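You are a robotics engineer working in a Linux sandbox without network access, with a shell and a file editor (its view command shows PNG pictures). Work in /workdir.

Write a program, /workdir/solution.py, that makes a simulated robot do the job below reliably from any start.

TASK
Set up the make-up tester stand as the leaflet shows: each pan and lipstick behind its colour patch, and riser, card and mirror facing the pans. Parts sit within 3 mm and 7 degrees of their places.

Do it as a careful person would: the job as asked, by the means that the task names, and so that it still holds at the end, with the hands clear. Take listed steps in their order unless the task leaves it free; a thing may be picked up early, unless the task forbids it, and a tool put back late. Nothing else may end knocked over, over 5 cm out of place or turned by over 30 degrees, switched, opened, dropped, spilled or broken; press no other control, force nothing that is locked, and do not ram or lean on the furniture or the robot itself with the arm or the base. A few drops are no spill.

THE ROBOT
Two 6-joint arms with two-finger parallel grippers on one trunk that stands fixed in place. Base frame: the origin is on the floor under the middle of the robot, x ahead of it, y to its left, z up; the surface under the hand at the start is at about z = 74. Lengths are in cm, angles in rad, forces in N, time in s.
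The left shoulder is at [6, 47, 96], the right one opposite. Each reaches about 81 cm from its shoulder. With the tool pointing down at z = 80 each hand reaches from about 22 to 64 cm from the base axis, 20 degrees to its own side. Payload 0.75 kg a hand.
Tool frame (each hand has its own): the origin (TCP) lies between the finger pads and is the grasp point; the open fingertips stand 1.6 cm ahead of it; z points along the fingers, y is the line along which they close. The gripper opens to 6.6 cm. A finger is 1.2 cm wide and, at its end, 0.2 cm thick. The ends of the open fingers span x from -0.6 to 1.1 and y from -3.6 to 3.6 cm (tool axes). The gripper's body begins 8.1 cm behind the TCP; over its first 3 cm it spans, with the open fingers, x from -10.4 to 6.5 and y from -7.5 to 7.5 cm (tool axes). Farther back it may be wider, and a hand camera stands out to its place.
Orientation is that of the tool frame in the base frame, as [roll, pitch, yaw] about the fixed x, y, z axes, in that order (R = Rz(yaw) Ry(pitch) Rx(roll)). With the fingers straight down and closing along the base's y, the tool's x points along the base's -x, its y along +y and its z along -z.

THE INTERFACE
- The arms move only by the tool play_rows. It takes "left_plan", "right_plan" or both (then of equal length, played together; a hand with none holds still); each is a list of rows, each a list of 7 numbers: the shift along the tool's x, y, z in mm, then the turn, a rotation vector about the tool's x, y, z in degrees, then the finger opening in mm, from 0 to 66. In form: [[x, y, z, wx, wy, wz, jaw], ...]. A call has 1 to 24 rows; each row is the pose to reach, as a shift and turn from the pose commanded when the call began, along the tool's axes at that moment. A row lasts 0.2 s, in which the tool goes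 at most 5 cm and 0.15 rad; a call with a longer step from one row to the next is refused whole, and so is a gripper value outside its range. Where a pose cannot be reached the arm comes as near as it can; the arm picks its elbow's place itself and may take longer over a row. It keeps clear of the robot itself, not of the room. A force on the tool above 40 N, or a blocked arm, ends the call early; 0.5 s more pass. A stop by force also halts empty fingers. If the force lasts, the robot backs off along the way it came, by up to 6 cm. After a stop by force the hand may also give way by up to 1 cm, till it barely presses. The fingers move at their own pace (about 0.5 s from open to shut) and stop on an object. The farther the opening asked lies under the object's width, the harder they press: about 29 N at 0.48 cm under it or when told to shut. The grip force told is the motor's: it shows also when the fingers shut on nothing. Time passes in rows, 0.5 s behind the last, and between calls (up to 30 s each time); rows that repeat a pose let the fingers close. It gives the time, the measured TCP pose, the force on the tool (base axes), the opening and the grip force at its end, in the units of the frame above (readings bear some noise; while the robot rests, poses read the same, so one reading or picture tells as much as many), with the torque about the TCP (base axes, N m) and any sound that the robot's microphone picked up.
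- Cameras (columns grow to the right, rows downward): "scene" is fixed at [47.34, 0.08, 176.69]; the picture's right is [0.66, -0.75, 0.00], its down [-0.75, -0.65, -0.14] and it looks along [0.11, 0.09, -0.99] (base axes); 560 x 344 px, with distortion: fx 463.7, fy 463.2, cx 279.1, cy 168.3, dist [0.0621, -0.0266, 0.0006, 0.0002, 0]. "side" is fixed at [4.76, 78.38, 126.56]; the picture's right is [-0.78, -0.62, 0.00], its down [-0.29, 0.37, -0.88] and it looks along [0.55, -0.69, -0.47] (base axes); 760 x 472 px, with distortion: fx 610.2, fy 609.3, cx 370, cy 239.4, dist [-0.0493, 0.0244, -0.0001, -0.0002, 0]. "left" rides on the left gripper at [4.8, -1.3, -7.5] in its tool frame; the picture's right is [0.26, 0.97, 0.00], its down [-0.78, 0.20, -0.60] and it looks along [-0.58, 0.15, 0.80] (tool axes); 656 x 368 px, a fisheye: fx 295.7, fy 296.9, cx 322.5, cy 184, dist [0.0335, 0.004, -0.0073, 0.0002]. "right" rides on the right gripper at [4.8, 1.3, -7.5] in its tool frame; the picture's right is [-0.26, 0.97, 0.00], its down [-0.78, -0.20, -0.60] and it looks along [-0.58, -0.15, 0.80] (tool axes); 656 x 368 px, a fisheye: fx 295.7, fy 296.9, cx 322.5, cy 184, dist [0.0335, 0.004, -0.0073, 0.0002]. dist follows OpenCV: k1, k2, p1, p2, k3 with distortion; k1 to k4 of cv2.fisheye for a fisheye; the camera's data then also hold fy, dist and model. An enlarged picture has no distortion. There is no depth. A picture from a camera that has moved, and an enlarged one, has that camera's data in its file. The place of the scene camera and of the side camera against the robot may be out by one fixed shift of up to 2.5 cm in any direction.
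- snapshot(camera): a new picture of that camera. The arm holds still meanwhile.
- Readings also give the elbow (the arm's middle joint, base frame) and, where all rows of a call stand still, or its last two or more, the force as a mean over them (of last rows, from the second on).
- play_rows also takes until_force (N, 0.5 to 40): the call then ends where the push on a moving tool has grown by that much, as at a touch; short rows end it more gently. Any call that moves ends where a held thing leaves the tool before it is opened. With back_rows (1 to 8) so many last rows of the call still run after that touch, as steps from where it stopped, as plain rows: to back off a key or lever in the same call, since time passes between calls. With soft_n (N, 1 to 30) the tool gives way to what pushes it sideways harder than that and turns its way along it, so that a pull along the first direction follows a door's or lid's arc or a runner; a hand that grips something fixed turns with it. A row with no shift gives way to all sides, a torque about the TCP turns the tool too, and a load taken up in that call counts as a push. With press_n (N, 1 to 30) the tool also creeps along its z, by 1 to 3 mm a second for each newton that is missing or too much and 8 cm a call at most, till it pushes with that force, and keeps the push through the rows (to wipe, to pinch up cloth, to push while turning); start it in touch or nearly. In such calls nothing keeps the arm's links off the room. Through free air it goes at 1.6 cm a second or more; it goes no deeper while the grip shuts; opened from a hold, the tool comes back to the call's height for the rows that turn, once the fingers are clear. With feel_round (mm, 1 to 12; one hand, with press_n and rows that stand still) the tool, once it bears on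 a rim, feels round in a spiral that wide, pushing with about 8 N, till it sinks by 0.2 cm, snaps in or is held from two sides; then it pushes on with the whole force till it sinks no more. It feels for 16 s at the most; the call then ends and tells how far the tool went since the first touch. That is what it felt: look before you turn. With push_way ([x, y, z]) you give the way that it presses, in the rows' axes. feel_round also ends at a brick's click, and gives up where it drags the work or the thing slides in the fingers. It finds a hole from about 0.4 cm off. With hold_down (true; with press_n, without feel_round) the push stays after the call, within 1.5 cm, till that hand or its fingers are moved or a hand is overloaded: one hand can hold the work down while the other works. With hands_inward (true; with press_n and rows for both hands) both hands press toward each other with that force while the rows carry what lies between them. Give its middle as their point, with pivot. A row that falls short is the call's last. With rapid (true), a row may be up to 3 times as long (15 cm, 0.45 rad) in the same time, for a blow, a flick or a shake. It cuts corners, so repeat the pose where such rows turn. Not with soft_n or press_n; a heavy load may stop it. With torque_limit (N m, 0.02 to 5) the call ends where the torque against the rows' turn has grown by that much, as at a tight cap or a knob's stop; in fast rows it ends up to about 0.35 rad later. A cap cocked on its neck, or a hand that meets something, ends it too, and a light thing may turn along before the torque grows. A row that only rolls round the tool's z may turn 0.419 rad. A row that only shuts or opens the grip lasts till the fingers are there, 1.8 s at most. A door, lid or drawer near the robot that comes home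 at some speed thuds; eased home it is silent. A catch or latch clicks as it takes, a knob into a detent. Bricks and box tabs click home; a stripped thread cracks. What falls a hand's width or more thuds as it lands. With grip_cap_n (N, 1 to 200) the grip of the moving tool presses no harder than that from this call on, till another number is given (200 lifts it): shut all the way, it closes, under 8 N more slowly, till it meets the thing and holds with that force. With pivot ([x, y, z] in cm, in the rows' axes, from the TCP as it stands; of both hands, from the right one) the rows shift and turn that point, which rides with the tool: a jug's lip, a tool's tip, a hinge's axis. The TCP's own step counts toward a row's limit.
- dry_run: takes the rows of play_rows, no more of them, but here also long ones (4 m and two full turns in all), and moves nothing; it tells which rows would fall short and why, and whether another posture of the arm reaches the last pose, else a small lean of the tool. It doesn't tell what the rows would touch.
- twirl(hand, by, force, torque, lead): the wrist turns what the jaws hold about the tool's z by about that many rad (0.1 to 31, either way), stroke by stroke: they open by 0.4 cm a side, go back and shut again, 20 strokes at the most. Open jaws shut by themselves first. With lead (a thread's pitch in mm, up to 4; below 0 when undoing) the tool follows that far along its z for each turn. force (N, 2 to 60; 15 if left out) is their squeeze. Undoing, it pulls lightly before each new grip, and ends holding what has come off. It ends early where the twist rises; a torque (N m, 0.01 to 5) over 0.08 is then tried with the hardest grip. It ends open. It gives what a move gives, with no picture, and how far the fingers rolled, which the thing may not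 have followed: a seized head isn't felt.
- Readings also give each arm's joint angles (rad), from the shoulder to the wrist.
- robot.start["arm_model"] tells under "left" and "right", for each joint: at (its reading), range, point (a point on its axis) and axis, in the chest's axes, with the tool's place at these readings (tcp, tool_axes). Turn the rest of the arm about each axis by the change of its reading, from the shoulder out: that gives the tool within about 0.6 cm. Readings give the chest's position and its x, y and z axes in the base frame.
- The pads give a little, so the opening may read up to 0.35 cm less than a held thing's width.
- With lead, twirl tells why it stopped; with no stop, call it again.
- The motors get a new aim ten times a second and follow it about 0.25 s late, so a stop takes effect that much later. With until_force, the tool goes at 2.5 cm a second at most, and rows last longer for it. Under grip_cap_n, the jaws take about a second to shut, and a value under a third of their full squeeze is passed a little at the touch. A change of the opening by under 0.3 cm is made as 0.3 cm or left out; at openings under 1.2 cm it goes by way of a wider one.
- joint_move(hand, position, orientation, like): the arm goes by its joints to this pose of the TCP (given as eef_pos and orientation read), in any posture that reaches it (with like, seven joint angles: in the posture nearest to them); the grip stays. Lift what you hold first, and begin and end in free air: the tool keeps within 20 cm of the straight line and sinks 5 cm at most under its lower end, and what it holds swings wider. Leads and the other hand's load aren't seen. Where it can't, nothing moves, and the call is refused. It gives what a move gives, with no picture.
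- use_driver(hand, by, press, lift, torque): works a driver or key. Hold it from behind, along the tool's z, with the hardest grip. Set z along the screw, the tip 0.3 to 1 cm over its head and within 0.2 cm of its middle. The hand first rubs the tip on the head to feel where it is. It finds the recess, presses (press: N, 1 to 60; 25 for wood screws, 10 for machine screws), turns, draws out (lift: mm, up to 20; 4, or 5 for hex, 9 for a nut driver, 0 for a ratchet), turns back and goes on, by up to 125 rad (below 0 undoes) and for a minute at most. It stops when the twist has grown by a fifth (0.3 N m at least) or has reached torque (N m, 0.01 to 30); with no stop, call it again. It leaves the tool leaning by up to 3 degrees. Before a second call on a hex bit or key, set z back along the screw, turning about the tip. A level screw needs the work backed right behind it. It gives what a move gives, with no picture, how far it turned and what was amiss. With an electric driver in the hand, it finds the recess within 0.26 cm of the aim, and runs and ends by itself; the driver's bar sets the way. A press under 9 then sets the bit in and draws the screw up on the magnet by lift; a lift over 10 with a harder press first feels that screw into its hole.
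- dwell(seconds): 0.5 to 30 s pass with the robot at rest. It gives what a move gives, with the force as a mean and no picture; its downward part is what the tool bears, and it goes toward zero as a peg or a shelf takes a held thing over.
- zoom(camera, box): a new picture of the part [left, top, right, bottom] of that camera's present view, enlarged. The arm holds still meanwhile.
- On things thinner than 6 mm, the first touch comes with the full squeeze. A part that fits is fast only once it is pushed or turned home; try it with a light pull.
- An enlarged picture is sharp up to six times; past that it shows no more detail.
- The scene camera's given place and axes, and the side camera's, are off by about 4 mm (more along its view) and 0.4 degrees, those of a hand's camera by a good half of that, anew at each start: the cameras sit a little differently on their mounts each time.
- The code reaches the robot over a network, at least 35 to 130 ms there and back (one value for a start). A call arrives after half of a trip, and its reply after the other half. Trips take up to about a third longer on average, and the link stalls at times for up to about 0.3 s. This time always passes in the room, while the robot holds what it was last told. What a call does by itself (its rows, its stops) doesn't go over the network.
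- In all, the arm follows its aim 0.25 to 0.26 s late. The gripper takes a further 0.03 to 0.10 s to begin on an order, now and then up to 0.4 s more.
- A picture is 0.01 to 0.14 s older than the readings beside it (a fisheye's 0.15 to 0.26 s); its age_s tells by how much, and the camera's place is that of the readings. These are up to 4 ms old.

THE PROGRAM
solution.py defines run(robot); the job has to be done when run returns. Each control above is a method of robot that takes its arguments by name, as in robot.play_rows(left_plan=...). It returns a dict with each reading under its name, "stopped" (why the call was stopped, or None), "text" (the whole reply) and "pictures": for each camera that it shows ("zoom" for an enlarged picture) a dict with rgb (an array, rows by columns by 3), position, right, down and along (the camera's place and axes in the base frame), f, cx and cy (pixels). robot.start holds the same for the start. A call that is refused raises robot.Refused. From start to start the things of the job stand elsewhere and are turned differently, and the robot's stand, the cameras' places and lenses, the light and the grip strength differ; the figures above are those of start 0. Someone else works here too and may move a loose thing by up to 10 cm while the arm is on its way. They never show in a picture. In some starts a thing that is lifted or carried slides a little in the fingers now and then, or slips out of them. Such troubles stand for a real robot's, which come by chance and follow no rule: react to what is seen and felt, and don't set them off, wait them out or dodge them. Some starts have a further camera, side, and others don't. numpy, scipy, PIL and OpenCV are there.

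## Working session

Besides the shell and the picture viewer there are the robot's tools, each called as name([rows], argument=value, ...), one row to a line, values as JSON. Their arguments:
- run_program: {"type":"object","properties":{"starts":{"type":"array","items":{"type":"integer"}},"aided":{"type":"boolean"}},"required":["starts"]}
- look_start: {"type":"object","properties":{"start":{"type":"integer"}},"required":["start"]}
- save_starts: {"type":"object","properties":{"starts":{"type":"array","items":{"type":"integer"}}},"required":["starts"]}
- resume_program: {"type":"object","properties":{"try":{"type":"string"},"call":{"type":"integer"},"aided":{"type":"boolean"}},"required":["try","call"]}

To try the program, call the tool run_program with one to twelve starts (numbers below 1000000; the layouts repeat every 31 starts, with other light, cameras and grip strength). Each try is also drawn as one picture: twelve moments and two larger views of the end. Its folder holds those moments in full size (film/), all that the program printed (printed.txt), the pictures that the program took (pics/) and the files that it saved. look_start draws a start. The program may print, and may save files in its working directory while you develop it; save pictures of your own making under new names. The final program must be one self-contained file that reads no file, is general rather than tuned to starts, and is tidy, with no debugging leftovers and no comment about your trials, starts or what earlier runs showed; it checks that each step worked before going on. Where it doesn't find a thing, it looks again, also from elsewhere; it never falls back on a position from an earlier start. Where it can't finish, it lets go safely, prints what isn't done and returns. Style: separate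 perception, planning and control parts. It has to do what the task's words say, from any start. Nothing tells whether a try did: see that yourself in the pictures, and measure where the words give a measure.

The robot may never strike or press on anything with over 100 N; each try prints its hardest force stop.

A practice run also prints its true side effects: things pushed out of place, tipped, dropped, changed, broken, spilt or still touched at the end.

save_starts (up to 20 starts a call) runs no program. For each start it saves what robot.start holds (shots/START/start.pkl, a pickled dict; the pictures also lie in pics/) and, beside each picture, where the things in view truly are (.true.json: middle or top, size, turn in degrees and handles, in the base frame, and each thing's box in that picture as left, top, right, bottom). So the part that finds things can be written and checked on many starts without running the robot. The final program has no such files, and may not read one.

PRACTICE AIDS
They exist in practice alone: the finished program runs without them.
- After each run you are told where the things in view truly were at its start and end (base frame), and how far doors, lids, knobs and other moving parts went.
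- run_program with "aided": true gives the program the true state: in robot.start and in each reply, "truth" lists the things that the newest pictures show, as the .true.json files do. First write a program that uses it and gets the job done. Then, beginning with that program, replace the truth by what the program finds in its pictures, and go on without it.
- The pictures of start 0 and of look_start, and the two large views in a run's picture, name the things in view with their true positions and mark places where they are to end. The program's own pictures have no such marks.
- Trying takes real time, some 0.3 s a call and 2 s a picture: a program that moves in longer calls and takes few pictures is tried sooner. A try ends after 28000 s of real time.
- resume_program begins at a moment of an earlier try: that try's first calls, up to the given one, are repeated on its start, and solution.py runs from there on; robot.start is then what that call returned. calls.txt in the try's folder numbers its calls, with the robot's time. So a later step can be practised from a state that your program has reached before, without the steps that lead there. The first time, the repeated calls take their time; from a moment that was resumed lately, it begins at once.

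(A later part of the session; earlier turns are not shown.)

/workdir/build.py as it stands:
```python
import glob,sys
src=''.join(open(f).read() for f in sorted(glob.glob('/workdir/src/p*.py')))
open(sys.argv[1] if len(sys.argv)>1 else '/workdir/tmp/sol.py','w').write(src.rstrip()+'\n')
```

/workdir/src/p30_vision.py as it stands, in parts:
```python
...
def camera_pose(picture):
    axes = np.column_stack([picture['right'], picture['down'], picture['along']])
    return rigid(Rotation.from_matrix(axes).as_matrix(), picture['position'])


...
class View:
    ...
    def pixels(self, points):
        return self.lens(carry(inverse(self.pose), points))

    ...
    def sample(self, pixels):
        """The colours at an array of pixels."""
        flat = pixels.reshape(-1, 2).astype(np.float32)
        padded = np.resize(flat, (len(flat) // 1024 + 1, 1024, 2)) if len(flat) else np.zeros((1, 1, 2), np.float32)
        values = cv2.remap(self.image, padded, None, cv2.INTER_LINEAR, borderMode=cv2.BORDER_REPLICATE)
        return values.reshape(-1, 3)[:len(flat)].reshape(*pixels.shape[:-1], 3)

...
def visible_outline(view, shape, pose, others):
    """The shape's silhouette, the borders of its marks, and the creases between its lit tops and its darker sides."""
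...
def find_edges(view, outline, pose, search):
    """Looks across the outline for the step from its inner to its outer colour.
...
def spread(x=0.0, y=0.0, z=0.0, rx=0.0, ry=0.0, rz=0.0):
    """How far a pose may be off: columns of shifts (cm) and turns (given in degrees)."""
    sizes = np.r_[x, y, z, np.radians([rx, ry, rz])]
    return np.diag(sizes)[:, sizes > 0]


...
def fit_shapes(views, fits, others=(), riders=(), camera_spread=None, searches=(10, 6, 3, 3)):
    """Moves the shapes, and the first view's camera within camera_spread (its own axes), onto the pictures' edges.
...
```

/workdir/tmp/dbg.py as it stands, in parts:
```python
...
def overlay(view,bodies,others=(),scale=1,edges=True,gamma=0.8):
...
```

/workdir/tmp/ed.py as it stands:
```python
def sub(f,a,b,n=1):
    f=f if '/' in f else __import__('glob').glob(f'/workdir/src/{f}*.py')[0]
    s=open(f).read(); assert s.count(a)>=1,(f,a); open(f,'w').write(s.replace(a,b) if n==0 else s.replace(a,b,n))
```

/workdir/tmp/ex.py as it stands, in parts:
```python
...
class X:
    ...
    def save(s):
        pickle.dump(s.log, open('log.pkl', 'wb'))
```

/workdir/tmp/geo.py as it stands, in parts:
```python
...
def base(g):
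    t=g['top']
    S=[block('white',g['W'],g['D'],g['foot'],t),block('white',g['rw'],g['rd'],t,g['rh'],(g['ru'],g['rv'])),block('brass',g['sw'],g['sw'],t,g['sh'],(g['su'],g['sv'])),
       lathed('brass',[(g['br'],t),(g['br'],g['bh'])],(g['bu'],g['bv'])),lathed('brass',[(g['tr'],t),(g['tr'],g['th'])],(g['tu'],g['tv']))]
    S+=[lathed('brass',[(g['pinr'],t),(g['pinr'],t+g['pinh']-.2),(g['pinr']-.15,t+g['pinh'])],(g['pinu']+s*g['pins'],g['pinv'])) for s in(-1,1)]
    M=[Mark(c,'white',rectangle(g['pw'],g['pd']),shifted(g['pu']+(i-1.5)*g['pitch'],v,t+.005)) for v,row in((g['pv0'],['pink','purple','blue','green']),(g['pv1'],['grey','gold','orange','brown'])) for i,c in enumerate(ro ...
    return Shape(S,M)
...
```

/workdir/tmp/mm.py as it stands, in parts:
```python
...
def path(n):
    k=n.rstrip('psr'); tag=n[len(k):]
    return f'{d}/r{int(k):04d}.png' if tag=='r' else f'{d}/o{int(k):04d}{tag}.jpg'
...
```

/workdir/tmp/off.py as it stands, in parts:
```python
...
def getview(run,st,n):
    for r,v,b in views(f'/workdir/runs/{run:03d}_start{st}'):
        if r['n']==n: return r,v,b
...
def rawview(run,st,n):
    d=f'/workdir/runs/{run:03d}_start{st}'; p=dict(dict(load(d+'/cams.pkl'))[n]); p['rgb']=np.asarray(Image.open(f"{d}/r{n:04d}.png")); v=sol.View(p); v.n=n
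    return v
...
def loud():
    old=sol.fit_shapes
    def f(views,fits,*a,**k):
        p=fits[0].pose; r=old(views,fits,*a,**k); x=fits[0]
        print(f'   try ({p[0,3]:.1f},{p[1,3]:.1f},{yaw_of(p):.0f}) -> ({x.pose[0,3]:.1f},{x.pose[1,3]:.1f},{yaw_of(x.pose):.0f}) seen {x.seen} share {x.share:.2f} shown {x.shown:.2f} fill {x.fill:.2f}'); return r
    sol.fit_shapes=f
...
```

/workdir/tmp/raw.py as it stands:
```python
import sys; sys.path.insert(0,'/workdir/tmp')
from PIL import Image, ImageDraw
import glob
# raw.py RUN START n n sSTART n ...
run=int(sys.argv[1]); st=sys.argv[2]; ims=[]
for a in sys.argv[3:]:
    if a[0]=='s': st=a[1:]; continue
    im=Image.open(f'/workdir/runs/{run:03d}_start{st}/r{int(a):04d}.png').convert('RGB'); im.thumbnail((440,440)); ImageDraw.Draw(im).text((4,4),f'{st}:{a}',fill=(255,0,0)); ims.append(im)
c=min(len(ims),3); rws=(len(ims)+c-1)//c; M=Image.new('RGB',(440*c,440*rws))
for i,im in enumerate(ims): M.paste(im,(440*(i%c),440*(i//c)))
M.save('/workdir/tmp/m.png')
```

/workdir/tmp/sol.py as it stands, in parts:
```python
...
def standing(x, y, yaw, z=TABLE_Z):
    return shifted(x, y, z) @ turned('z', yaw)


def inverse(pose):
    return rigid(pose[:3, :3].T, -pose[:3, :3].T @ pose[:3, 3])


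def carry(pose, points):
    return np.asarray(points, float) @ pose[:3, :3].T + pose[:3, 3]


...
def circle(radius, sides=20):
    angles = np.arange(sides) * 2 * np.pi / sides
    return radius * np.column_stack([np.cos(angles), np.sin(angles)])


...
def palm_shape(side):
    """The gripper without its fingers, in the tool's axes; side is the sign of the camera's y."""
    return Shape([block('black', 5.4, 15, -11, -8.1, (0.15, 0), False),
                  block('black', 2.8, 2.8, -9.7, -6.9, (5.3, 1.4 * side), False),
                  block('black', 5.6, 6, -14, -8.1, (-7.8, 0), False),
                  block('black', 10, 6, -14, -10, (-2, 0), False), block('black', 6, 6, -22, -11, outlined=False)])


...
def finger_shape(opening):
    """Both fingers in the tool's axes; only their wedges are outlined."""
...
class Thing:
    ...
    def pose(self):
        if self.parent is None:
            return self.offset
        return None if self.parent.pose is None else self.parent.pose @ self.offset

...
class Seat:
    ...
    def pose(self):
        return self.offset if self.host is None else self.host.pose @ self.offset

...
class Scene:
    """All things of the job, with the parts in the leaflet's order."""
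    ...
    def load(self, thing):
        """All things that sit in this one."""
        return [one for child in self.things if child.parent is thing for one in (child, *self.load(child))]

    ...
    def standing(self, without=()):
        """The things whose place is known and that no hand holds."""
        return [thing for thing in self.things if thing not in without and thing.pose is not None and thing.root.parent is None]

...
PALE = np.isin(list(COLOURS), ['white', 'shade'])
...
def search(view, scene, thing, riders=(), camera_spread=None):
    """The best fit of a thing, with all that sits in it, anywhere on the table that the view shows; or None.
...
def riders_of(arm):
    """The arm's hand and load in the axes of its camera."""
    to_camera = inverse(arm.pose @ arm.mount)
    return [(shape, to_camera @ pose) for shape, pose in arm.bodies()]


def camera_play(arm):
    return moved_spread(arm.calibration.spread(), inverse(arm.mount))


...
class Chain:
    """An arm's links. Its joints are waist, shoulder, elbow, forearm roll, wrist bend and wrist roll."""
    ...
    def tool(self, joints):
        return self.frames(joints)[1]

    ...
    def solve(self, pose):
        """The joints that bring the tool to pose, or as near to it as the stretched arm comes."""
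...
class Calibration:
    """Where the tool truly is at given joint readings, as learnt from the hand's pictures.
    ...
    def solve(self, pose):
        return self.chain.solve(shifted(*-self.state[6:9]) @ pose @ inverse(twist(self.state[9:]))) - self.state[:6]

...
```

View /workdir/tmp/m.png

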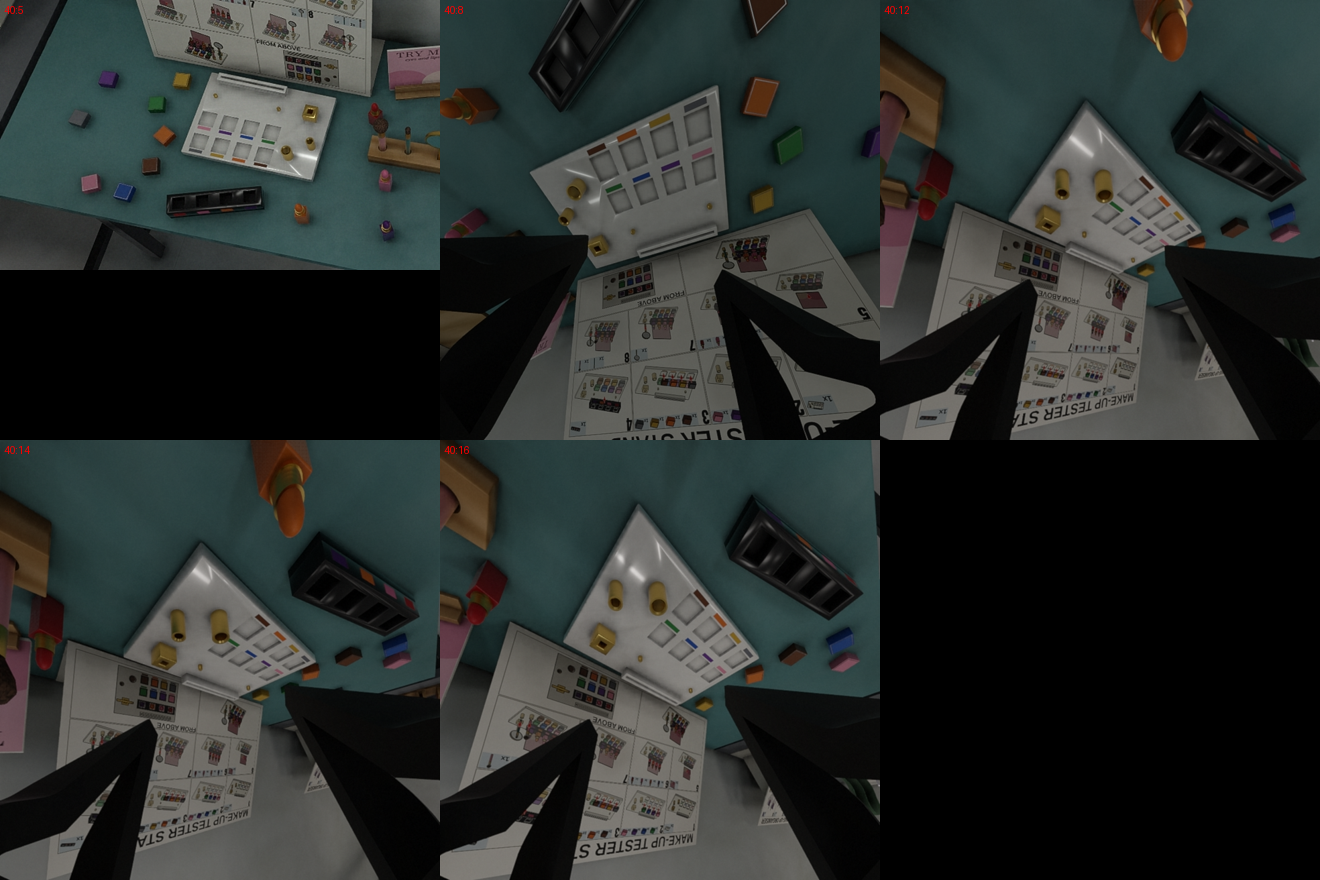

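```bash
cd /workdir; cat > tmp/t2.py <<'EOF'
import sys; sys.path.insert(0,'/workdir/tmp')
from off import *
import types
S0=pickle.load(open('/workdir/shots/0/start.pkl','rb'))
def fake(name,v):
    ch=Chain(S0['arm_model'][name],S0['chest position']); j=np.array(S0[f'{name}_joint angles'])[JOINTS]
    mount=inverse(ch.tool(j))@camera_pose(S0['pictures'][name]); q=ch.solve(v.pose@inverse(mount))
    a=types.SimpleNamespace(chain=ch,mount=mount,calibration=Calibration(ch,q),pose=ch.tool(q))
    a.bodies=lambda:[(palm_shape(ch.side),a.pose),(finger_shape(6.6),a.pose)]
    return a
if __name__=='__main__':
  loud(); ims=[]
  for n in (12,14,16):
    v=rawview(20,40,n); a=fake('right',v); sc=Scene(); print(n)
    f=search(v,sc,sc.base,riders_of(a),camera_play(a)); print(f and (f.pose[:3,3],f.share,f.fill))
EOF
python3 tmp/t2.py
```

```text
12
   try (55.0,11.0,98) -> (55.3,11.1,89) seen 886 share 0.15 shown 0.99 fill 0.67
   try (57.0,18.0,75) -> (57.5,18.6,80) seen 736 share 0.20 shown 0.91 fill 0.77
   try (57.0,7.0,172) -> (57.1,7.4,171) seen 892 share 0.17 shown 1.00 fill 0.64
   try (55.0,8.0,105) -> (54.8,8.3,103) seen 838 share 0.07 shown 0.99 fill 0.60
   try (57.0,21.0,82) -> (57.4,21.3,83) seen 679 share 0.18 shown 0.82 fill 0.77
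   try (51.0,8.0,180) -> (50.5,7.0,180) seen 799 share 0.09 shown 0.97 fill 0.55
   try (57.0,12.0,-83) -> (57.1,11.8,-93) seen 918 share 0.51 shown 1.00 fill 0.90
   try (54.0,7.0,172) -> (54.7,6.9,179) seen 862 share 0.14 shown 1.00 fill 0.53
   try (55.0,16.0,90) -> (55.4,16.4,88) seen 798 share 0.16 shown 0.86 fill 0.78
   try (60.0,7.0,165) -> (60.1,7.1,174) seen 934 share 0.29 shown 1.00 fill 0.72
   try (58.0,24.0,68) -> (58.8,24.6,77) seen 649 share 0.13 shown 0.77 fill 0.75
   try (54.0,8.0,135) -> (54.5,8.3,139) seen 882 share 0.04 shown 1.00 fill 0.48
   try (56.0,13.0,68) -> (55.3,12.2,81) seen 781 share 0.27 shown 0.97 fill 0.70
   try (53.0,13.0,82) -> (52.7,12.5,82) seen 717 share 0.17 shown 0.98 fill 0.55
   try (57.0,5.0,-158) -> (57.1,5.3,-154) seen 816 share 0.04 shown 1.00 fill 0.57
   try (57.5,18.4,-93) -> (57.4,17.7,-93) seen 802 share 0.28 shown 0.86 fill 0.64
   try (57.4,16.2,-93) -> (57.9,16.8,-99) seen 842 share 0.23 shown 0.99 fill 0.69
   try (57.2,14.0,-93) -> (57.2,13.0,-93) seen 918 share 0.50 shown 1.00 fill 0.90
   try (57.0,9.6,-93) -> (57.2,10.2,-94) seen 918 share 0.50 shown 1.00 fill 0.90
   try (56.9,7.4,-93) -> (56.8,7.5,-97) seen 884 share 0.19 shown 1.00 fill 0.54
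   try (56.7,5.2,-93) -> (56.5,4.8,-95) seen 891 share 0.16 shown 1.00 fill 0.59
   try (57.1,11.8,-93) -> (57.1,11.8,-93) seen 919 share 0.51 shown 1.00 fill 0.90
   try (57.2,13.0,-93) -> (57.2,13.0,-93) seen 919 share 0.51 shown 1.00 fill 0.90
None
14
   try (57.0,12.0,-90) -> (57.0,11.7,-94) seen 964 share 0.39 shown 1.00 fill 0.93
   try (56.0,10.0,98) -> (55.8,9.7,96) seen 877 share 0.08 shown 1.00 fill 0.65
   try (56.0,7.0,90) -> (56.0,8.1,79) seen 835 share 0.12 shown 1.00 fill 0.68
   try (58.0,6.0,165) -> (59.1,6.5,171) seen 935 share 0.15 shown 1.00 fill 0.68
   try (57.0,18.0,75) -> (57.8,18.7,74) seen 751 share 0.13 shown 1.00 fill 0.75
   try (58.0,23.0,75) -> (59.2,23.9,80) seen 738 share 0.16 shown 0.96 fill 0.70
   try (51.0,7.0,172) -> (50.8,6.8,174) seen 823 share 0.10 shown 0.97 fill 0.52
   try (55.0,15.0,90) -> (55.6,15.5,87) seen 881 share 0.11 shown 1.00 fill 0.73
   try (56.0,8.0,-120) -> (55.7,8.2,-114) seen 880 share 0.09 shown 1.00 fill 0.68
   try (55.0,7.0,165) -> (55.3,7.4,167) seen 873 share 0.10 shown 1.00 fill 0.48
   try (53.0,10.0,112) -> (53.0,10.1,104) seen 858 share 0.04 shown 1.00 fill 0.53
   try (56.0,5.0,-105) -> (56.4,5.2,-98) seen 912 share 0.21 shown 1.00 fill 0.52
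   try (54.0,10.0,-75) -> (53.9,9.7,-74) seen 913 share 0.06 shown 1.00 fill 0.74
   try (51.0,9.0,142) -> (51.2,8.6,146) seen 879 share 0.04 shown 1.00 fill 0.45
   try (54.0,12.0,82) -> (53.6,11.5,81) seen 781 share 0.11 shown 1.00 fill 0.54
   try (57.4,18.3,-94) -> (57.6,18.1,-103) seen 850 share 0.22 shown 1.00 fill 0.72
   try (57.2,16.1,-94) -> (57.4,16.2,-102) seen 876 share 0.22 shown 1.00 fill 0.72
   try (57.1,13.9,-94) -> (57.0,13.1,-94) seen 961 share 0.40 shown 1.00 fill 0.91
   try (56.8,9.5,-94) -> (57.0,10.0,-94) seen 964 share 0.39 shown 1.00 fill 0.93
   try (56.7,7.3,-94) -> (56.9,7.4,-97) seen 958 share 0.20 shown 1.00 fill 0.50
   try (56.5,5.1,-94) -> (56.8,5.4,-97) seen 918 share 0.20 shown 1.00 fill 0.51
   try (57.0,13.1,-94) -> (56.9,12.9,-93) seen 964 share 0.39 shown 1.00 fill 0.92
   try (57.0,11.7,-94) -> (57.0,11.7,-94) seen 964 share 0.39 shown 1.00 fill 0.93
None
16
   try (55.0,10.0,90) -> (55.5,10.3,86) seen 752 share 0.20 shown 1.00 fill 0.73
   try (57.0,8.0,172) -> (57.2,7.6,173) seen 811 share 0.09 shown 1.00 fill 0.69
   try (56.0,12.0,-105) -> (56.7,11.9,-94) seen 862 share 0.60 shown 1.00 fill 0.93
   try (55.0,13.0,82) -> (55.8,12.6,87) seen 802 share 0.30 shown 1.00 fill 0.69
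   try (53.0,8.0,180) -> (53.3,7.8,177) seen 739 share 0.16 shown 1.00 fill 0.58
   try (55.0,7.0,90) -> (55.4,7.0,85) seen 743 share 0.15 shown 1.00 fill 0.61
   try (57.0,22.0,75) -> (57.8,22.8,83) seen 680 share 0.13 shown 0.81 fill 0.73
   try (56.0,18.0,75) -> (56.1,17.7,84) seen 761 share 0.17 shown 0.93 fill 0.69
   try (54.0,7.0,142) -> (54.2,7.2,148) seen 878 share 0.04 shown 1.00 fill 0.52
   try (52.0,11.0,120) -> (51.5,11.3,114) seen 865 share 0.04 shown 1.00 fill 0.58
   try (50.0,10.0,158) -> (50.4,9.4,172) seen 786 share 0.11 shown 0.97 fill 0.57
   try (69.0,1.0,165) -> (70.1,1.0,174) seen 694 share 0.16 shown 0.99 fill 0.61
   try (54.0,9.0,-90) -> (54.7,9.7,-95) seen 804 share 0.18 shown 1.00 fill 0.79
   try (50.0,7.0,-173) -> (49.8,6.2,180) seen 661 share 0.10 shown 0.95 fill 0.57
   try (58.0,25.0,75) -> (58.5,25.6,81) seen 696 share 0.15 shown 0.88 fill 0.69
   try (57.2,18.5,-94) -> (57.2,17.4,-93) seen 814 share 0.21 shown 0.93 fill 0.65
   try (57.0,16.3,-94) -> (57.4,16.2,-97) seen 878 share 0.26 shown 1.00 fill 0.71
   try (56.9,14.1,-94) -> (57.1,13.4,-94) seen 865 share 0.62 shown 1.00 fill 0.93
   try (56.5,9.7,-94) -> (57.2,10.5,-95) seen 865 share 0.63 shown 1.00 fill 0.92
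   try (56.3,7.5,-94) -> (56.4,7.1,-94) seen 789 share 0.13 shown 1.00 fill 0.56
   try (56.2,5.3,-94) -> (55.7,5.2,-97) seen 760 share 0.17 shown 1.00 fill 0.59
   try (57.2,10.5,-95) -> (57.2,10.5,-95) seen 863 share 0.60 shown 1.00 fill 0.93
   try (57.1,13.4,-94) -> (57.1,13.4,-94) seen 863 share 0.61 shown 1.00 fill 0.93
(array([57.11, 13.36, 74.  ]), np.float64(0.6060254924681344), np.float64(0.9261500040690104))
```

```bash
cd /workdir; cat >> tmp/off.py <<'EOF'
def edgeplot(v,shape,pose,others,half=None,size=700):
    "outline points: green matched, red weak weight, yellow off"
    o=visible_outline(v,shape,pose,others); px,nm,w=find_edges(v,o,pose,3); u=v.pixels(carry(pose,o.points)); miss=np.abs(((px-u)*nm).sum(1))
    c=(u.min(0)+u.max(0))/2; half=half or (u.max(0)-u.min(0)).max()/2+12; s=size/(2*half)
    M=np.array([[s,0,size/2-s*c[0]],[0,s,size/2-s*c[1]]]); im=cv2.warpAffine(np.uint8(255*np.clip(v.image/1.25,0,1)**0.8),M,(size,size),flags=cv2.INTER_CUBIC)
    for p,ww,m in zip(u,w,miss): cv2.circle(im,tuple(int(x) for x in M@np.r_[p,1]),1,(0,255,0) if ww>.2 and m<1.6 else (255,0,0) if ww<=.2 else (255,255,0),-1)
    return im
EOF
cat > tmp/t3.py <<'EOF'
from t2 import *
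ims=[]
for n in (12,14):
    v=rawview(20,40,n); a=fake('right',v); sc=Scene(); f=Fit(sc.base.shape,standing(57.1,11.8,-93),spread(1.5,1.5,rz=15))
    for _ in range(2): fit_shapes([v],[f],[TABLE],riders_of(a),camera_play(a),FAR)
    ims.append(edgeplot(v,f.shape,f.pose,[TABLE],size=620)); print(f.share, v.sample(v.pixels(carry(f.pose,[(0,-7.8,1.6),(8,0,1.6),(-11,3,1.6),(0,-8.2,.8),(12,0,.8)]))).round(2))
Image.fromarray(np.hstack(ims)).save('/workdir/tmp/m.png')
EOF
cd tmp; python3 t3.py
```

```text
0.5092491838955386 [[0.93 0.9  0.9 ]
 [0.69 0.52 0.24]
 [1.2  1.14 1.13]
 [0.28 0.42 0.43]
 [0.22 0.32 0.32]]
0.38589211618257263 [[0.59 0.62 0.62]
 [0.79 0.63 0.32]
 [1.12 1.07 1.06]
 [0.27 0.42 0.42]
 [0.23 0.28 0.29]]
```

View /workdir/tmp/m.png

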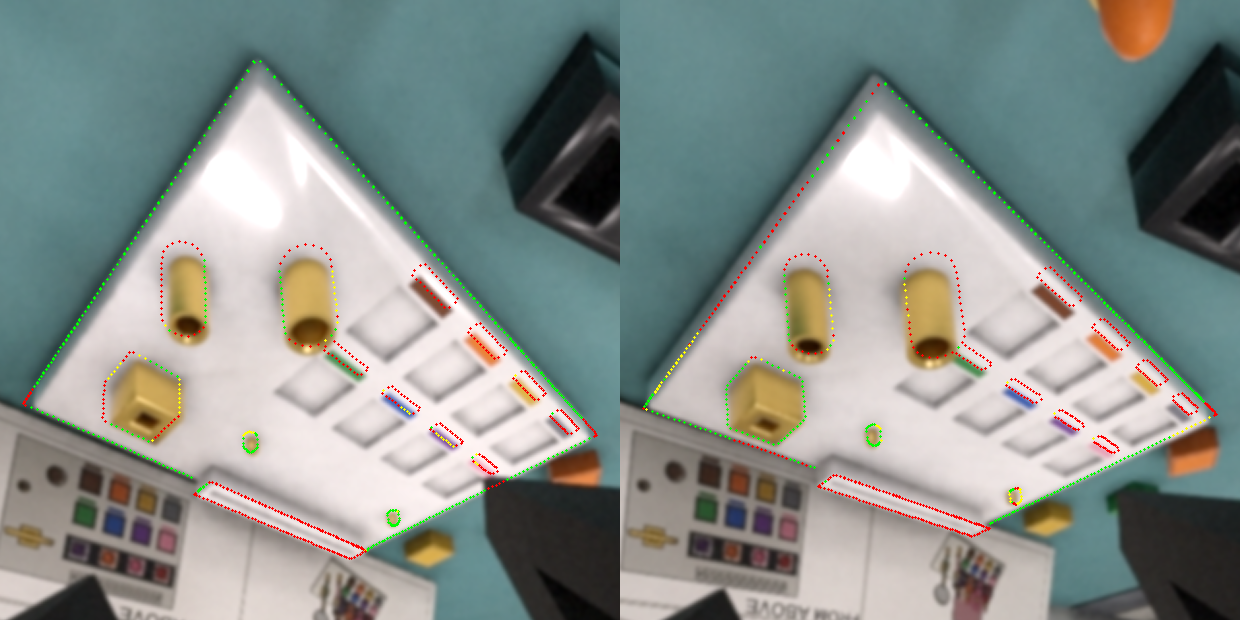

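```bash
cd /workdir; cat > tmp/e4.py <<'EOF'
import sys; sys.path.insert(0,'/workdir/tmp')
from ed import sub
sub('p30',"""    return start + (steps[4:-4][best] + fraction)[:, None] * normal, normal, score[rows, best]
""","""    telling = np.where(PALE[outline.inner] & (search > 6), 0.1, 1)
    return start + (steps[4:-4][best] + fraction)[:, None] * normal, normal, telling * score[rows, best]
""")
sub('p30',"""    Gives the pixels found, the normals there and a weight from 0 to 1 for each.
""","""    Gives the pixels found, the normals there and a weight from 0 to 1 for each. Pale things have several
    steps that look alike, so in a wide search they count for little.
""")
EOF
python3 tmp/e4.py; python3 build.py; cat > tmp/t2b.py <<'EOF'
from t2 import *
import multiprocessing as mp
def one(a):
    run,st,n,name=a
    v=rawview(run,st,n); a=fake(name,v); sc=Scene()
    f=search(v,sc,sc.base,riders_of(a),camera_play(a)); return f'{st}:{n} '+('None' if f is None else f'{f.share:.2f}/{f.fill:.2f}')
J=[(20,40,n,'right') for n in (12,14,16)]+[(19,25,n,'right') for n in (13,15,17)]
for st in (2,3,25,36,39,41,42,44,45,46,47):
    L=[r for r in load(f'/workdir/runs/020_start{st}/looks.pkl') if 'cam' in r][:2]
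    J+=[(20,st,r['n'],r['arm']) for r in L]
print(' | '.join(mp.Pool(2).map(one,J)))
EOF
cd tmp; python3 t2b.py; for s in 2 3 25 36 39 41 42 44 45 46 47; do grep -m2 "  look" ../runs/020_start$s/log.txt | awk '{printf "%s %s %s | ", $2,$3,$6}'; done
```

```text
40:12 None | 40:14 None | 40:16 0.78/0.92 | 25:13 0.69/0.96 | 25:15 0.65/0.96 | 25:17 0.70/0.94 | 2:9 0.83/0.95 | 2:13 0.80/0.92 | 3:9 0.95/0.96 | 3:13 0.86/0.93 | 25:9 0.76/0.94 | 25:15 0.65/0.96 | 36:9 0.95/0.98 | 36:13 0.85/0.93 | 39:9 0.96/0.93 | 39:13 0.79/0.91 | 41:9 0.83/0.95 | 41:13 0.86/0.93 | 42:9 0.89/0.95 | 42:13 0.79/0.93 | 44:9 0.80/0.95 | 44:13 0.83/0.93 | 45:9 0.83/0.94 | 45:13 0.84/0.93 | 46:9 0.84/0.95 | 46:13 0.74/0.92 | 47:9 0.87/0.95 | 47:13 0.78/0.91
9 l base:0.8/0.9/763 | 13 r base:0.6/0.9/956 | 9 l base:1.0/0.9/767 | 13 r base:0.9/0.9/941 | 9 l base:0.8/0.9/721 | 15 r base:0.7/1.0/919 | 9 l base:1.0/1.0/749 | 13 r base:0.9/0.9/856 | 9 l base:1.0/0.9/760 | 13 r base:0.6/0.9/882 | 9 l base:0.8/1.0/759 | 13 r base:0.9/0.9/929 | 9 l base:0.9/0.9/762 | 13 r base:0.6/0.9/867 | 9 l base:0.8/1.0/713 | 13 r base:0.9/0.9/904 | 9 l base:0.8/0.9/781 | 13 r base:0.8/0.9/914 | 9 l base:0.8/0.9/767 | 13 r base:0.8/0.9/890 | 9 l base:0.9/0.9/790 | 13 r base:0.8/0.9/901 | 
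```

```bash
cd /workdir; for s in 42 44; do echo "--- $s"; awk '/^== card/{p=1} /^== purple lip/{p=0} p' runs/020_start$s/log.txt | grep -v -E "^  look|^  found [0-9]+  " | head -48 | cut -c1-130; done
```

```text
--- 42
== card call 335
card cost 5.5 [('right', 15, 28), ('left', 30, 0.0)] 3 0
  part [353] 0.83/1.00/12 [ 0.02 -0.01 -0.06] [-0.1 -0.1 -0. ]
  part [355] 0.79/0.99/43 [ 0.    0.04 -0.  ] [-0.1  0.   0.1]
  part [357] 0.74/0.99/39 [ 0.   -0.02  0.  ] [ 0.1  0.  -0. ]
  part [367, 368] 0.59/0.95/445 [ 0.18 -0.09 -0.84] [-0.5 -0.1  0.3]
Trouble: the card has slid in the fingers.
card cost 0.33 [('left', 30, 0.0), ('left', 30, 0.0)] 2 0
  part [370, 371] 0.70/0.96/431 [-0.4   0.16 -0.36] [ 1.  -0.2  0.2]
  part [375, 376] 0.58/0.95/429 [-0.16  0.04  0.15] [ 0.1 -0.5  0.2]
   miss [-0.14  0.08  1.68] [ 0.2 -0.6  0.1]
   sunk [0 0] [0.06 0.22 0.9 ]
   sunk [-0.08 -0.27] [-0.01 -0.11  0.85]
   sunk [-0.15 -0.34] [-0.02 -0.19  0.85]
   sunk [ 0.03 -0.28] [-0.04 -0.09  0.87]
   sunk [ 0.24 -0.09] [0.09 0.11 0.85]
   sunk [ 0.11 -0.  ] [0.13 0.12 0.83]
   sunk [-0.22 -0.11] [0.09 0.04 0.82]
  part [385, 386] 0.57/0.96/433 [0.61 0.04 0.26] [ 0. -3.  0.]
  part [390, 391] 0.64/0.95/453 [-0.06 -0.01 -0.08] [0.  0.9 0. ]
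   miss [0.01 0.18 1.3 ] [ 0.4  0.8 -0.1]
  part [396, 397] 0.62/0.96/441 [0.03 0.01 0.05] [ 0.  0. -0.]
   miss [-0.03  0.06  1.54] [ 0.1 -0.  -0. ]
   sunk [0 0] [0.08 0.22 0.81]
   sunk [-0.1  -0.27] [ 0.02 -0.11  0.76]
   sunk [-0.19 -0.34] [-0.22 -0.32  0.71]
   sunk [-0.13 -0.19] [-0.14  0.27  0.63]
  part [403, 404] 0.61/0.96/435 [0.72 0.05 0.25] [ 0.2 -3.8  0. ]
  part [408, 409] 0.63/0.95/443 [ 0.18 -0.05 -0.03] [-0.2 -0.1 -0. ]
   miss [0.19 0.04 1.41] [-0.  -0.1  0.3]
  part [414, 415] 0.61/0.95/443 [-0.05 -0.01 -0.02] [-0.   0.2 -0. ]
   miss [-0.13  0.03  1.38] [-0.   0.2  0.1]
   sunk [0 0] [0.14 0.24 1.01]
   sunk [-0.16 -0.29] [ 0.03 -0.08  0.78]
   sunk [-0.27 -0.39] [-0.01 -0.15  0.77]
   sunk [-0.06 -0.34] [-0.02 -0.15  0.8 ]
   sunk [ 0.12 -0.09] [0.12 0.14 0.82]
   sunk [-0.05 -0.03] [0.18 0.14 0.82]
   sunk [-0.43 -0.16] [0.02 0.07 0.78]
  part [424, 425] 0.74/0.95/446 [ 0.66 -0.01 -0.12] [ 0.1 -2.1 -0.1]
  part [429, 430] 0.62/0.96/432 [-0.06  0.01  0.28] [-0.1 -0.5  0.1]
   miss [-0.09  0.07  1.5 ] [-0.1 -0.4  0.2]
   sunk [0 0] [0.14 0.44 1.16]
   sunk [-0.11 -0.33] [0.02 0.15 1.18]
   sunk [-0.16 -0.47] [-0.07 -0.06  0.95]
   sunk [ 0.09 -0.43] [-0.14 -0.11  0.89]
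   sunk [ 0.35 -0.14] [0.05 0.04 0.92]
   sunk [0.21 0.04] [0.15 0.17 0.88]
--- 44
== card call 230
card cost 4.41 [('right', 30, 14), ('left', 15, 0.0)] 3 0
  part [244] 0.98/0.99/46 [ 0.06 -0.01 -0.08] [-0.  -0.2  0.2]
  part [247] 0.88/0.98/41 [ 0.    0.11 -0.  ] [-0.2 -0.  -0.5]
  part [249] 0.72/1.00/46 [ 0.31 -0.01 -0.03] [0.  0.4 0.1]
  part [251] 0.91/0.98/34 [-0.04 -0.03  0.02] [ 0.2 -0.2  0. ]
  part [259, 260] 0.39/0.95/435 [ 1.89  0.05 -0.08] [ 0.3 -1.  -0.7]
Trouble: the card has slid in the fingers.
card cost 0.26 [('left', 14, 0.0), ('left', 14, 0.0)] 2 0
  part [262, 263] 0.44/0.95/431 [0.13 0.   0.12] [ 0.1  0.3 -0.1]
  part [267, 268] 0.46/0.84/423 [-0.21  0.31  0.51] [0.8 1.7 1.1]
   miss [-0.22  0.34  2.01] [0.7 1.8 1.2]
  part [273, 274] 0.50/0.78/422 [-0.14  0.13  0.63] [-0.   0.9  0.2]
   miss [-0.11  0.16  2.19] [0.1 0.5 0.1]
  part [279, 280] 0.60/0.76/431 [-0.16 -0.18 -0.12] [-1.   1.4 -0.1]
   miss [-0.02  0.16  2.17] [-0.2  0.8  0.2]
   sunk [0 0] [0.24 0.82 2.32]
   sunk [-0.11 -0.33] [0.31 0.52 2.35]
   sunk [-0.22 -0.45] [0.34 0.32 2.34]
   sunk [-0.03 -0.38] [0.38 0.35 2.36]
   sunk [ 0.03 -0.17] [0.43 0.48 2.33]
   sunk [-0.19 -0.06] [0.45 0.35 2.35]
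   sunk [-0.45 -0.13] [0.45 0.26 2.37]
  part [290, 291] 0.63/0.90/422 [ 0.23 -0.    0.52] [ 0.6 -0.3 -1.4]
  part [295, 296] 0.63/0.92/428 [-0.    0.06  0.02] [ 0.4 -0.6  0.1]
   miss [0.49 0.49 2.86] [ 1.7 -1.7  0.1]
  STOPPED 300 stopped in row 5 (left hand): the force on the tool passed its limit at 40 N (the readings are from after the stop);
Trouble: the left arm was stopped: stopped in row 5 (left hand): the force on the tool passed its limit at 40 N (the readings are 
card cost 0.72 [('left', 17, 0.0), ('left', 17, 0.0)] 2 0
  part [303, 304] 0.51/0.71/269 [-0.07 -0.21 -0.04] [-1.3 -0.4 -0.4]
  part [308, 309] 0.60/0.68/412 [-0.34  0.04  0.91] [-0.9  1.3  1.5]
   miss [ 0.13 -0.01  2.07] [-0.8  1.   1.2]
   sunk [0 0] [0.31 0.7  2.28]
   sunk [-0.15 -0.32] [0.41 0.53 2.29]
   sunk [-0.25 -0.43] [0.51 0.19 2.29]
   sunk [-0.09 -0.33] [0.56 0.36 2.27]
   sunk [-0.03 -0.13] [0.58 0.55 2.25]
   sunk [-0.23 -0.03] [0.57 0.58 2.26]
   sunk [-0.44 -0.15] [0.54 0.39 2.3 ]
  part [318, 319] 0.61/0.69/436 [-0.62 -0.42 -0.39] [-2.1  2.1 -0.7]
  part [323, 324] 0.63/0.66/405 [ 0.27 -0.48  0.1 ] [-2.9  0.6 -0.2]
   miss [ 0.41 -0.14  2.14] [-2.3  0.   0.3]
  part [329, 330] 0.62/0.90/425 [ 0.07 -0.42 -0.02] [-2.4  0.5 -0.5]
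   miss [ 0.41 -0.09  2.18] [-1.8 -0.2  0. ]
  part [335, 336] 0.61/0.93/424 [-0.02 -0.4  -0.01] [-2.6  0.4 -0.3]
   miss [0.06 0.01 2.18] [-1.9 -0.1 -0.1]
   sunk [0 0] [0.22 0.59 2.18]
   sunk [-0.13 -0.33] [0.23 0.77 2.21]
```

```bash
cd /workdir; python3 tmp/raw.py 20 42 355 376 386 s44 247 260 280
```

```text
(no output)
```

View /workdir/tmp/m.png

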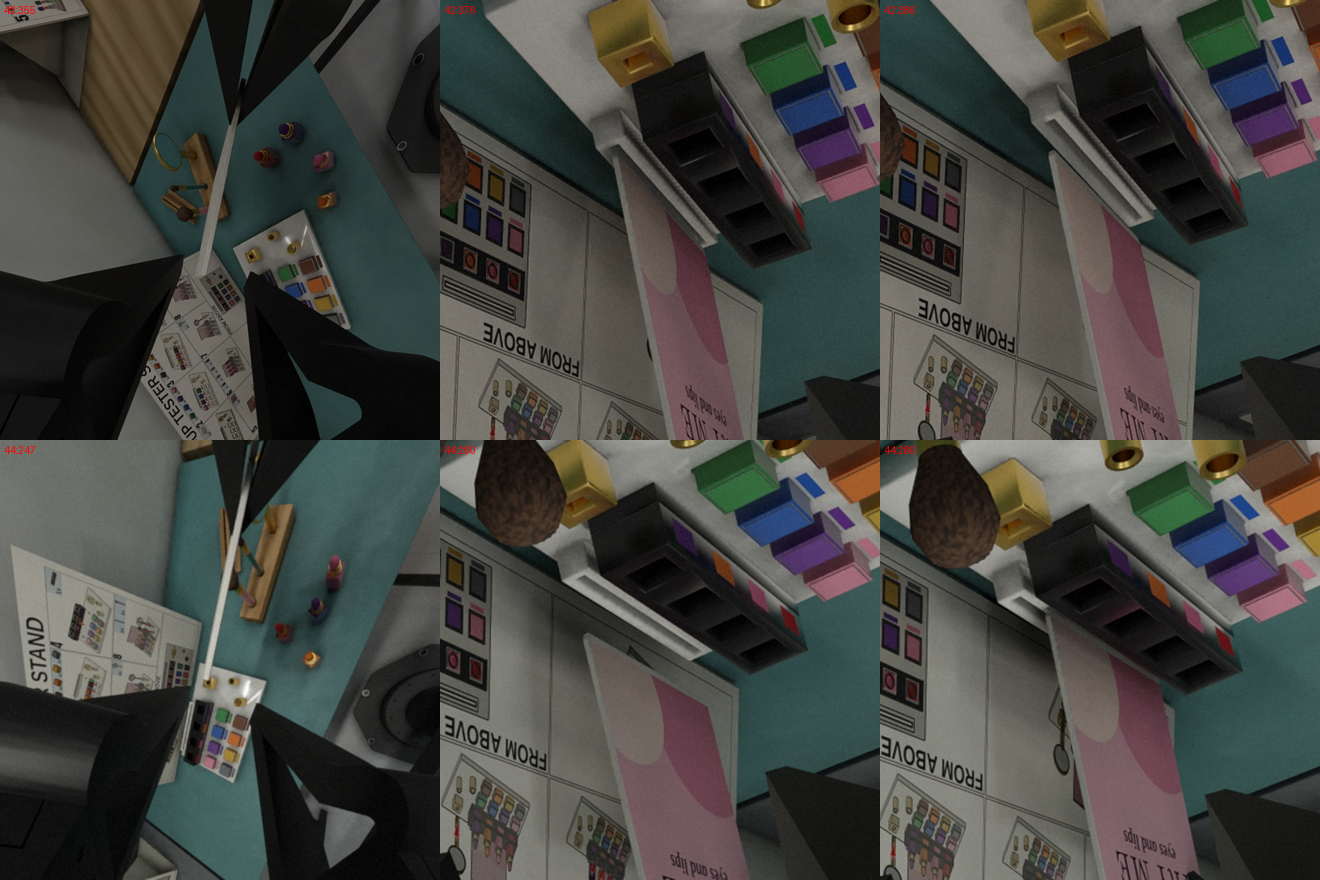

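```bash
cd /workdir; grep -E "look (259|260|262|263|267|268|273|274|279|280) " runs/020_start44/log.txt | cut -c1-150; cat > tmp/pv.py <<'EOF'
import sys; sys.path.insert(0,'/workdir/tmp')
from off import *
# pv.py RUN START n n.. : whole views with base, riser and the part fit drawn
run,st=int(sys.argv[1]),int(sys.argv[2]); L=load(f'/workdir/runs/{run:03d}_start{st}/looks.pkl'); sc=Scene(); by={t.name:t for t in sc.things}; ims=[]
for n in map(int,sys.argv[3:]):
    r,v,b=getview(run,st,n); B=[(by[k].shape,f[0]) for k,f in r['fits'].items() if k!='leaflet']+[(by[p['part']].shape,p['pose']) for p in L if n in p.get('ns',())]
    im=Image.fromarray(overlay(v,B,[TABLE,*b])); im.thumbnail((520,520)); ims.append(np.pad(np.asarray(im),((0,520-im.size[1]),(0,520-im.size[0]),(0,0))))
while len(ims)%2 and len(ims)>2: ims.append(0*ims[0])
Image.fromarray(np.hstack(ims) if len(ims)<3 else np.vstack([np.hstack(ims[:len(ims)//2]),np.hstack(ims[len(ims)//2:])])).save('/workdir/tmp/m.png')
EOF
python3 tmp/pv.py 20 44 259 260 279 280
```

```text
  look 259 l 0.07cm 0.2d base:0.8/0.8/433 leaflet:0.3/0.5/47 0.9s
  look 260 r 0.00cm 0.0d base:0.1/0.6/205 leaflet:0.2/0.8/65 greenP:0.4/0.5/104 blueP:0.4/0.6/102 purpleP:0.4/0.6/102 orangeP:0.3/0.8/46 riser:0.1/0.7
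  look 262 l 0.04cm 0.0d base:0.8/0.8/429 leaflet:0.2/0.6/46 0.9s
  look 263 r 0.00cm 0.0d base:0.1/0.5/191 leaflet:0.0/0.8/33 greenP:0.4/0.5/104 purpleP:0.4/0.6/102 riser:0.1/0.6/262 2.7s
  look 267 l 0.04cm 0.1d base:0.8/0.9/362 leaflet:0.2/0.5/42 0.8s
  look 268 r 0.00cm 0.0d base:0.1/0.6/216 leaflet:0.0/0.8/34 greenP:0.4/0.5/104 purpleP:0.4/0.6/102 orangeP:0.3/0.8/48 riser:0.1/0.6/253 0.6s
  look 273 l 0.03cm 0.1d base:0.8/0.9/369 leaflet:0.2/0.5/42 0.6s
  look 274 r 0.00cm 0.0d base:0.1/0.5/275 leaflet:0.0/0.8/34 greenP:0.4/0.5/104 blueP:0.4/0.6/102 orangeP:0.3/0.8/48 riser:0.2/0.6/209 0.7s
  look 279 l 0.03cm 0.1d base:0.8/0.9/366 leaflet:0.3/0.6/43 1.0s
  look 280 r 0.00cm 0.0d base:0.1/0.5/237 leaflet:0.0/0.8/38 greenP:0.4/0.5/104 orangeP:0.3/0.8/48 riser:0.1/0.6/205 big brush:0.2/1.0/83 0.6s
```

View /workdir/tmp/m.png

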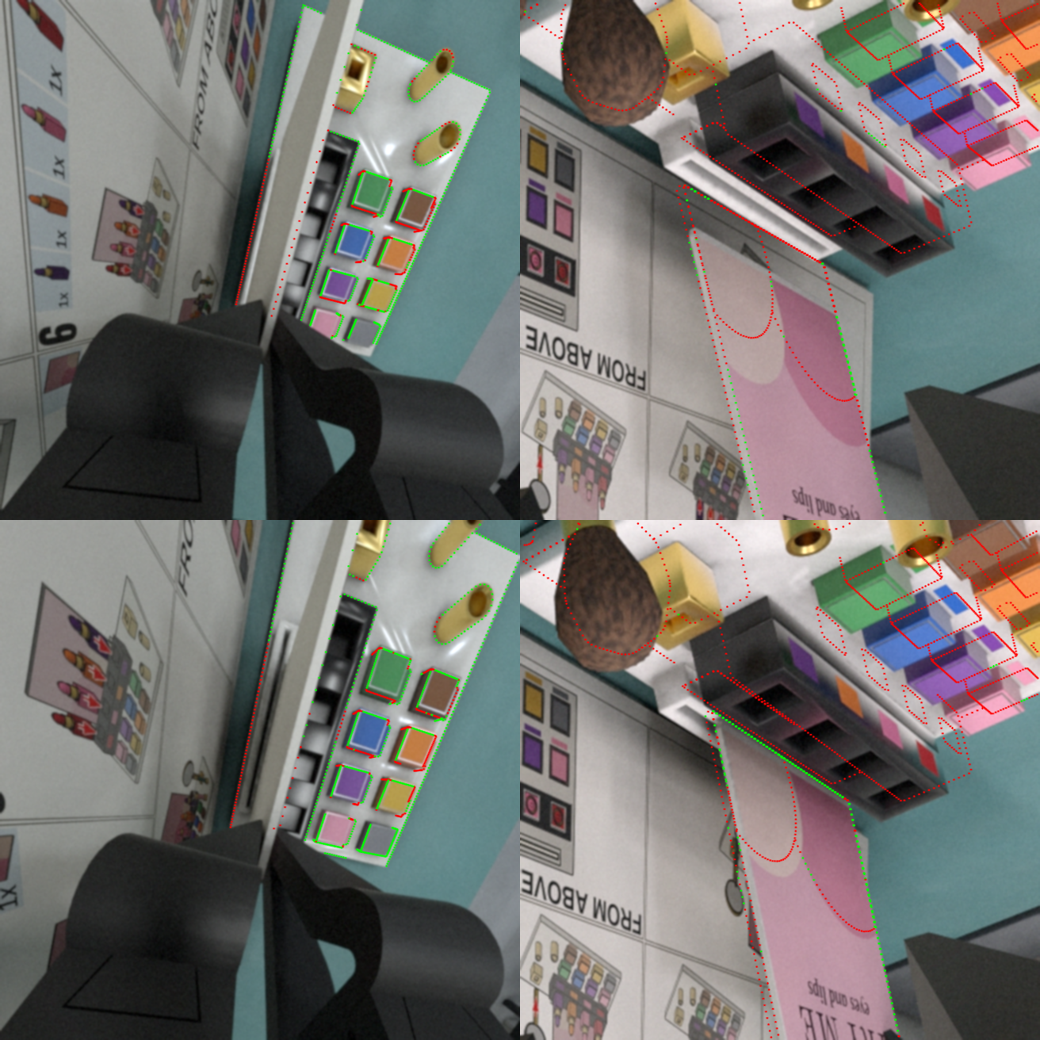

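```bash
cd /workdir; grep -E "look [0-9]+ r" runs/020_start44/log.txt | awk '$2>205 && $2<262' | cut -c1-130; cat > tmp/lk.py <<'EOF'
import sys; sys.path.insert(0,'/workdir/tmp')
from off import *
import glob,re
# looks whose base did not lock, and sizes of corrections
for d in sorted(glob.glob('/workdir/runs/%03d_start*'%int(sys.argv[1]))):
    bad=[];big=[];n=0
    for l in open(d+'/log.txt'):
        m=re.match(r'  look (\d+) (\w) ([\d.]+)cm ([\d.]+)d (.*)',l)
        if not m: continue
        n+=1; b=re.search(r'base:([\d.]+)/([\d.]+)/(\d+)',m[5])
        if b and float(b[1])<0.45 and int(b[3])>80: bad.append(m[1]+m[2])
        if float(m[3])>0.6 or float(m[4])>1.0: big.append(f'{m[1]}{m[2]}:{m[3]}/{m[4]}')
    print(d.split('_')[-1],n,'bad',len(bad),' '.join(bad[:8]),'| big',' '.join(big[:6]))
EOF
python3 tmp/lk.py 20
```

```text
  look 207 r 0.00cm 0.0d base:0.1/0.6/355 blueP:0.4/0.6/103 purpleP:0.4/0.6/103 brownP:0.4/0.6/62 orangeP:0.3/0.5/80 goldP:0.4/0.6
  look 219 r 0.00cm 0.0d base:0.1/0.5/345 greenP:0.4/0.5/104 orangeP:0.3/0.6/80 big brush:0.0/0.9/48 1.7s
  look 224 r 0.00cm 0.0d base:0.1/0.5/381 leaflet:0.3/0.6/46 greenP:0.4/0.6/104 blueP:0.4/0.6/102 orangeP:0.3/0.6/80 big brush:0.1
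  look 230 r 0.00cm 0.0d base:0.1/0.6/459 leaflet:0.0/0.6/35 greenP:0.4/0.5/104 orangeP:0.3/0.6/80 riser:0.1/0.7/229 big brush:0.0
  look 234 r 0.20cm 0.6d base:0.3/0.8/172 mirror:0.6/0.2/275 0.8s
  look 236 r 0.15cm 0.1d base:0.4/0.8/166 mirror:0.5/0.2/229 1.3s
  look 244 r 0.12cm 0.7d base:0.8/0.8/621 3.7s
  look 260 r 0.00cm 0.0d base:0.1/0.6/205 leaflet:0.2/0.8/65 greenP:0.4/0.5/104 blueP:0.4/0.6/102 purpleP:0.4/0.6/102 orangeP:0.3/
start2 183 bad 7 139l 172l 192l 347l 349l 385r 509r | big 19r:0.94/0.7
start25 192 bad 15 218r 223r 316r 318r 324r 334l 336l 370l | big 18l:0.65/0.6 21r:0.39/1.4
start3 203 bad 5 150l 156l 187l 365l 368l | big 348l:0.61/0.5
start36 176 bad 1 26l | big 
start39 195 bad 9 43r 138l 250l 252l 363l 413r 511r 515r | big 
start40 1 bad 0  | big 
start41 169 bad 1 74l | big 19r:0.66/0.7
start42 255 bad 4 77l 185l 637l 639l | big 
start44 415 bad 83 30r 35r 41r 46r 57r 62r 67r 77r | big 401l:0.68/0.9 410l:0.81/1.4 412l:0.53/1.1 414l:0.63/1.0 417r:0.22/1.3 700l:0.86/1.1
start45 189 bad 1 378l | big 
start46 178 bad 6 76l 228l 323r 325r 391l 471r | big 
start47 164 bad 8 123l 159l 179l 296r 306l 362r 396r 434r | big 
```

```bash
cd /workdir; cat > tmp/pv.py <<'EOF'
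import sys; sys.path.insert(0,'/workdir/tmp')
from off import *
# pv.py RUN START n n sSTART n.. : whole views with all fits drawn
run,st=int(sys.argv[1]),int(sys.argv[2]); sc=Scene(); by={t.name:t for t in sc.things}; ims=[]; A=sys.argv[3:]; k=sum(a[0]!='s' for a in A); S=520 if k<=4 else 420
for a in A:
    if a[0]=='s': st=int(a[1:]); continue
    n=int(a); L=load(f'/workdir/runs/{run:03d}_start{st}/looks.pkl')
    r,v,b=getview(run,st,n); B=[(by[k].shape,f[0]) for k,f in r['fits'].items()]+[(by[p['part']].shape,p['pose']) for p in L if n in p.get('ns',())]
    im=Image.fromarray(overlay(v,B,[TABLE,*b])); im.thumbnail((S,S)); ims.append(np.pad(np.asarray(im),((0,S-im.size[1]),(0,S-im.size[0]),(0,0))))
while len(ims)%2 and len(ims)>3: ims.append(0*ims[0])
Image.fromarray(np.hstack(ims) if len(ims)<4 else np.vstack([np.hstack(ims[:len(ims)//2]),np.hstack(ims[len(ims)//2:])])).save('/workdir/tmp/m.png')
EOF
python3 tmp/pv.py 20 2 139 347 s25 316 s39 250 s47 296 s46 323
```

```text
(no output)
```

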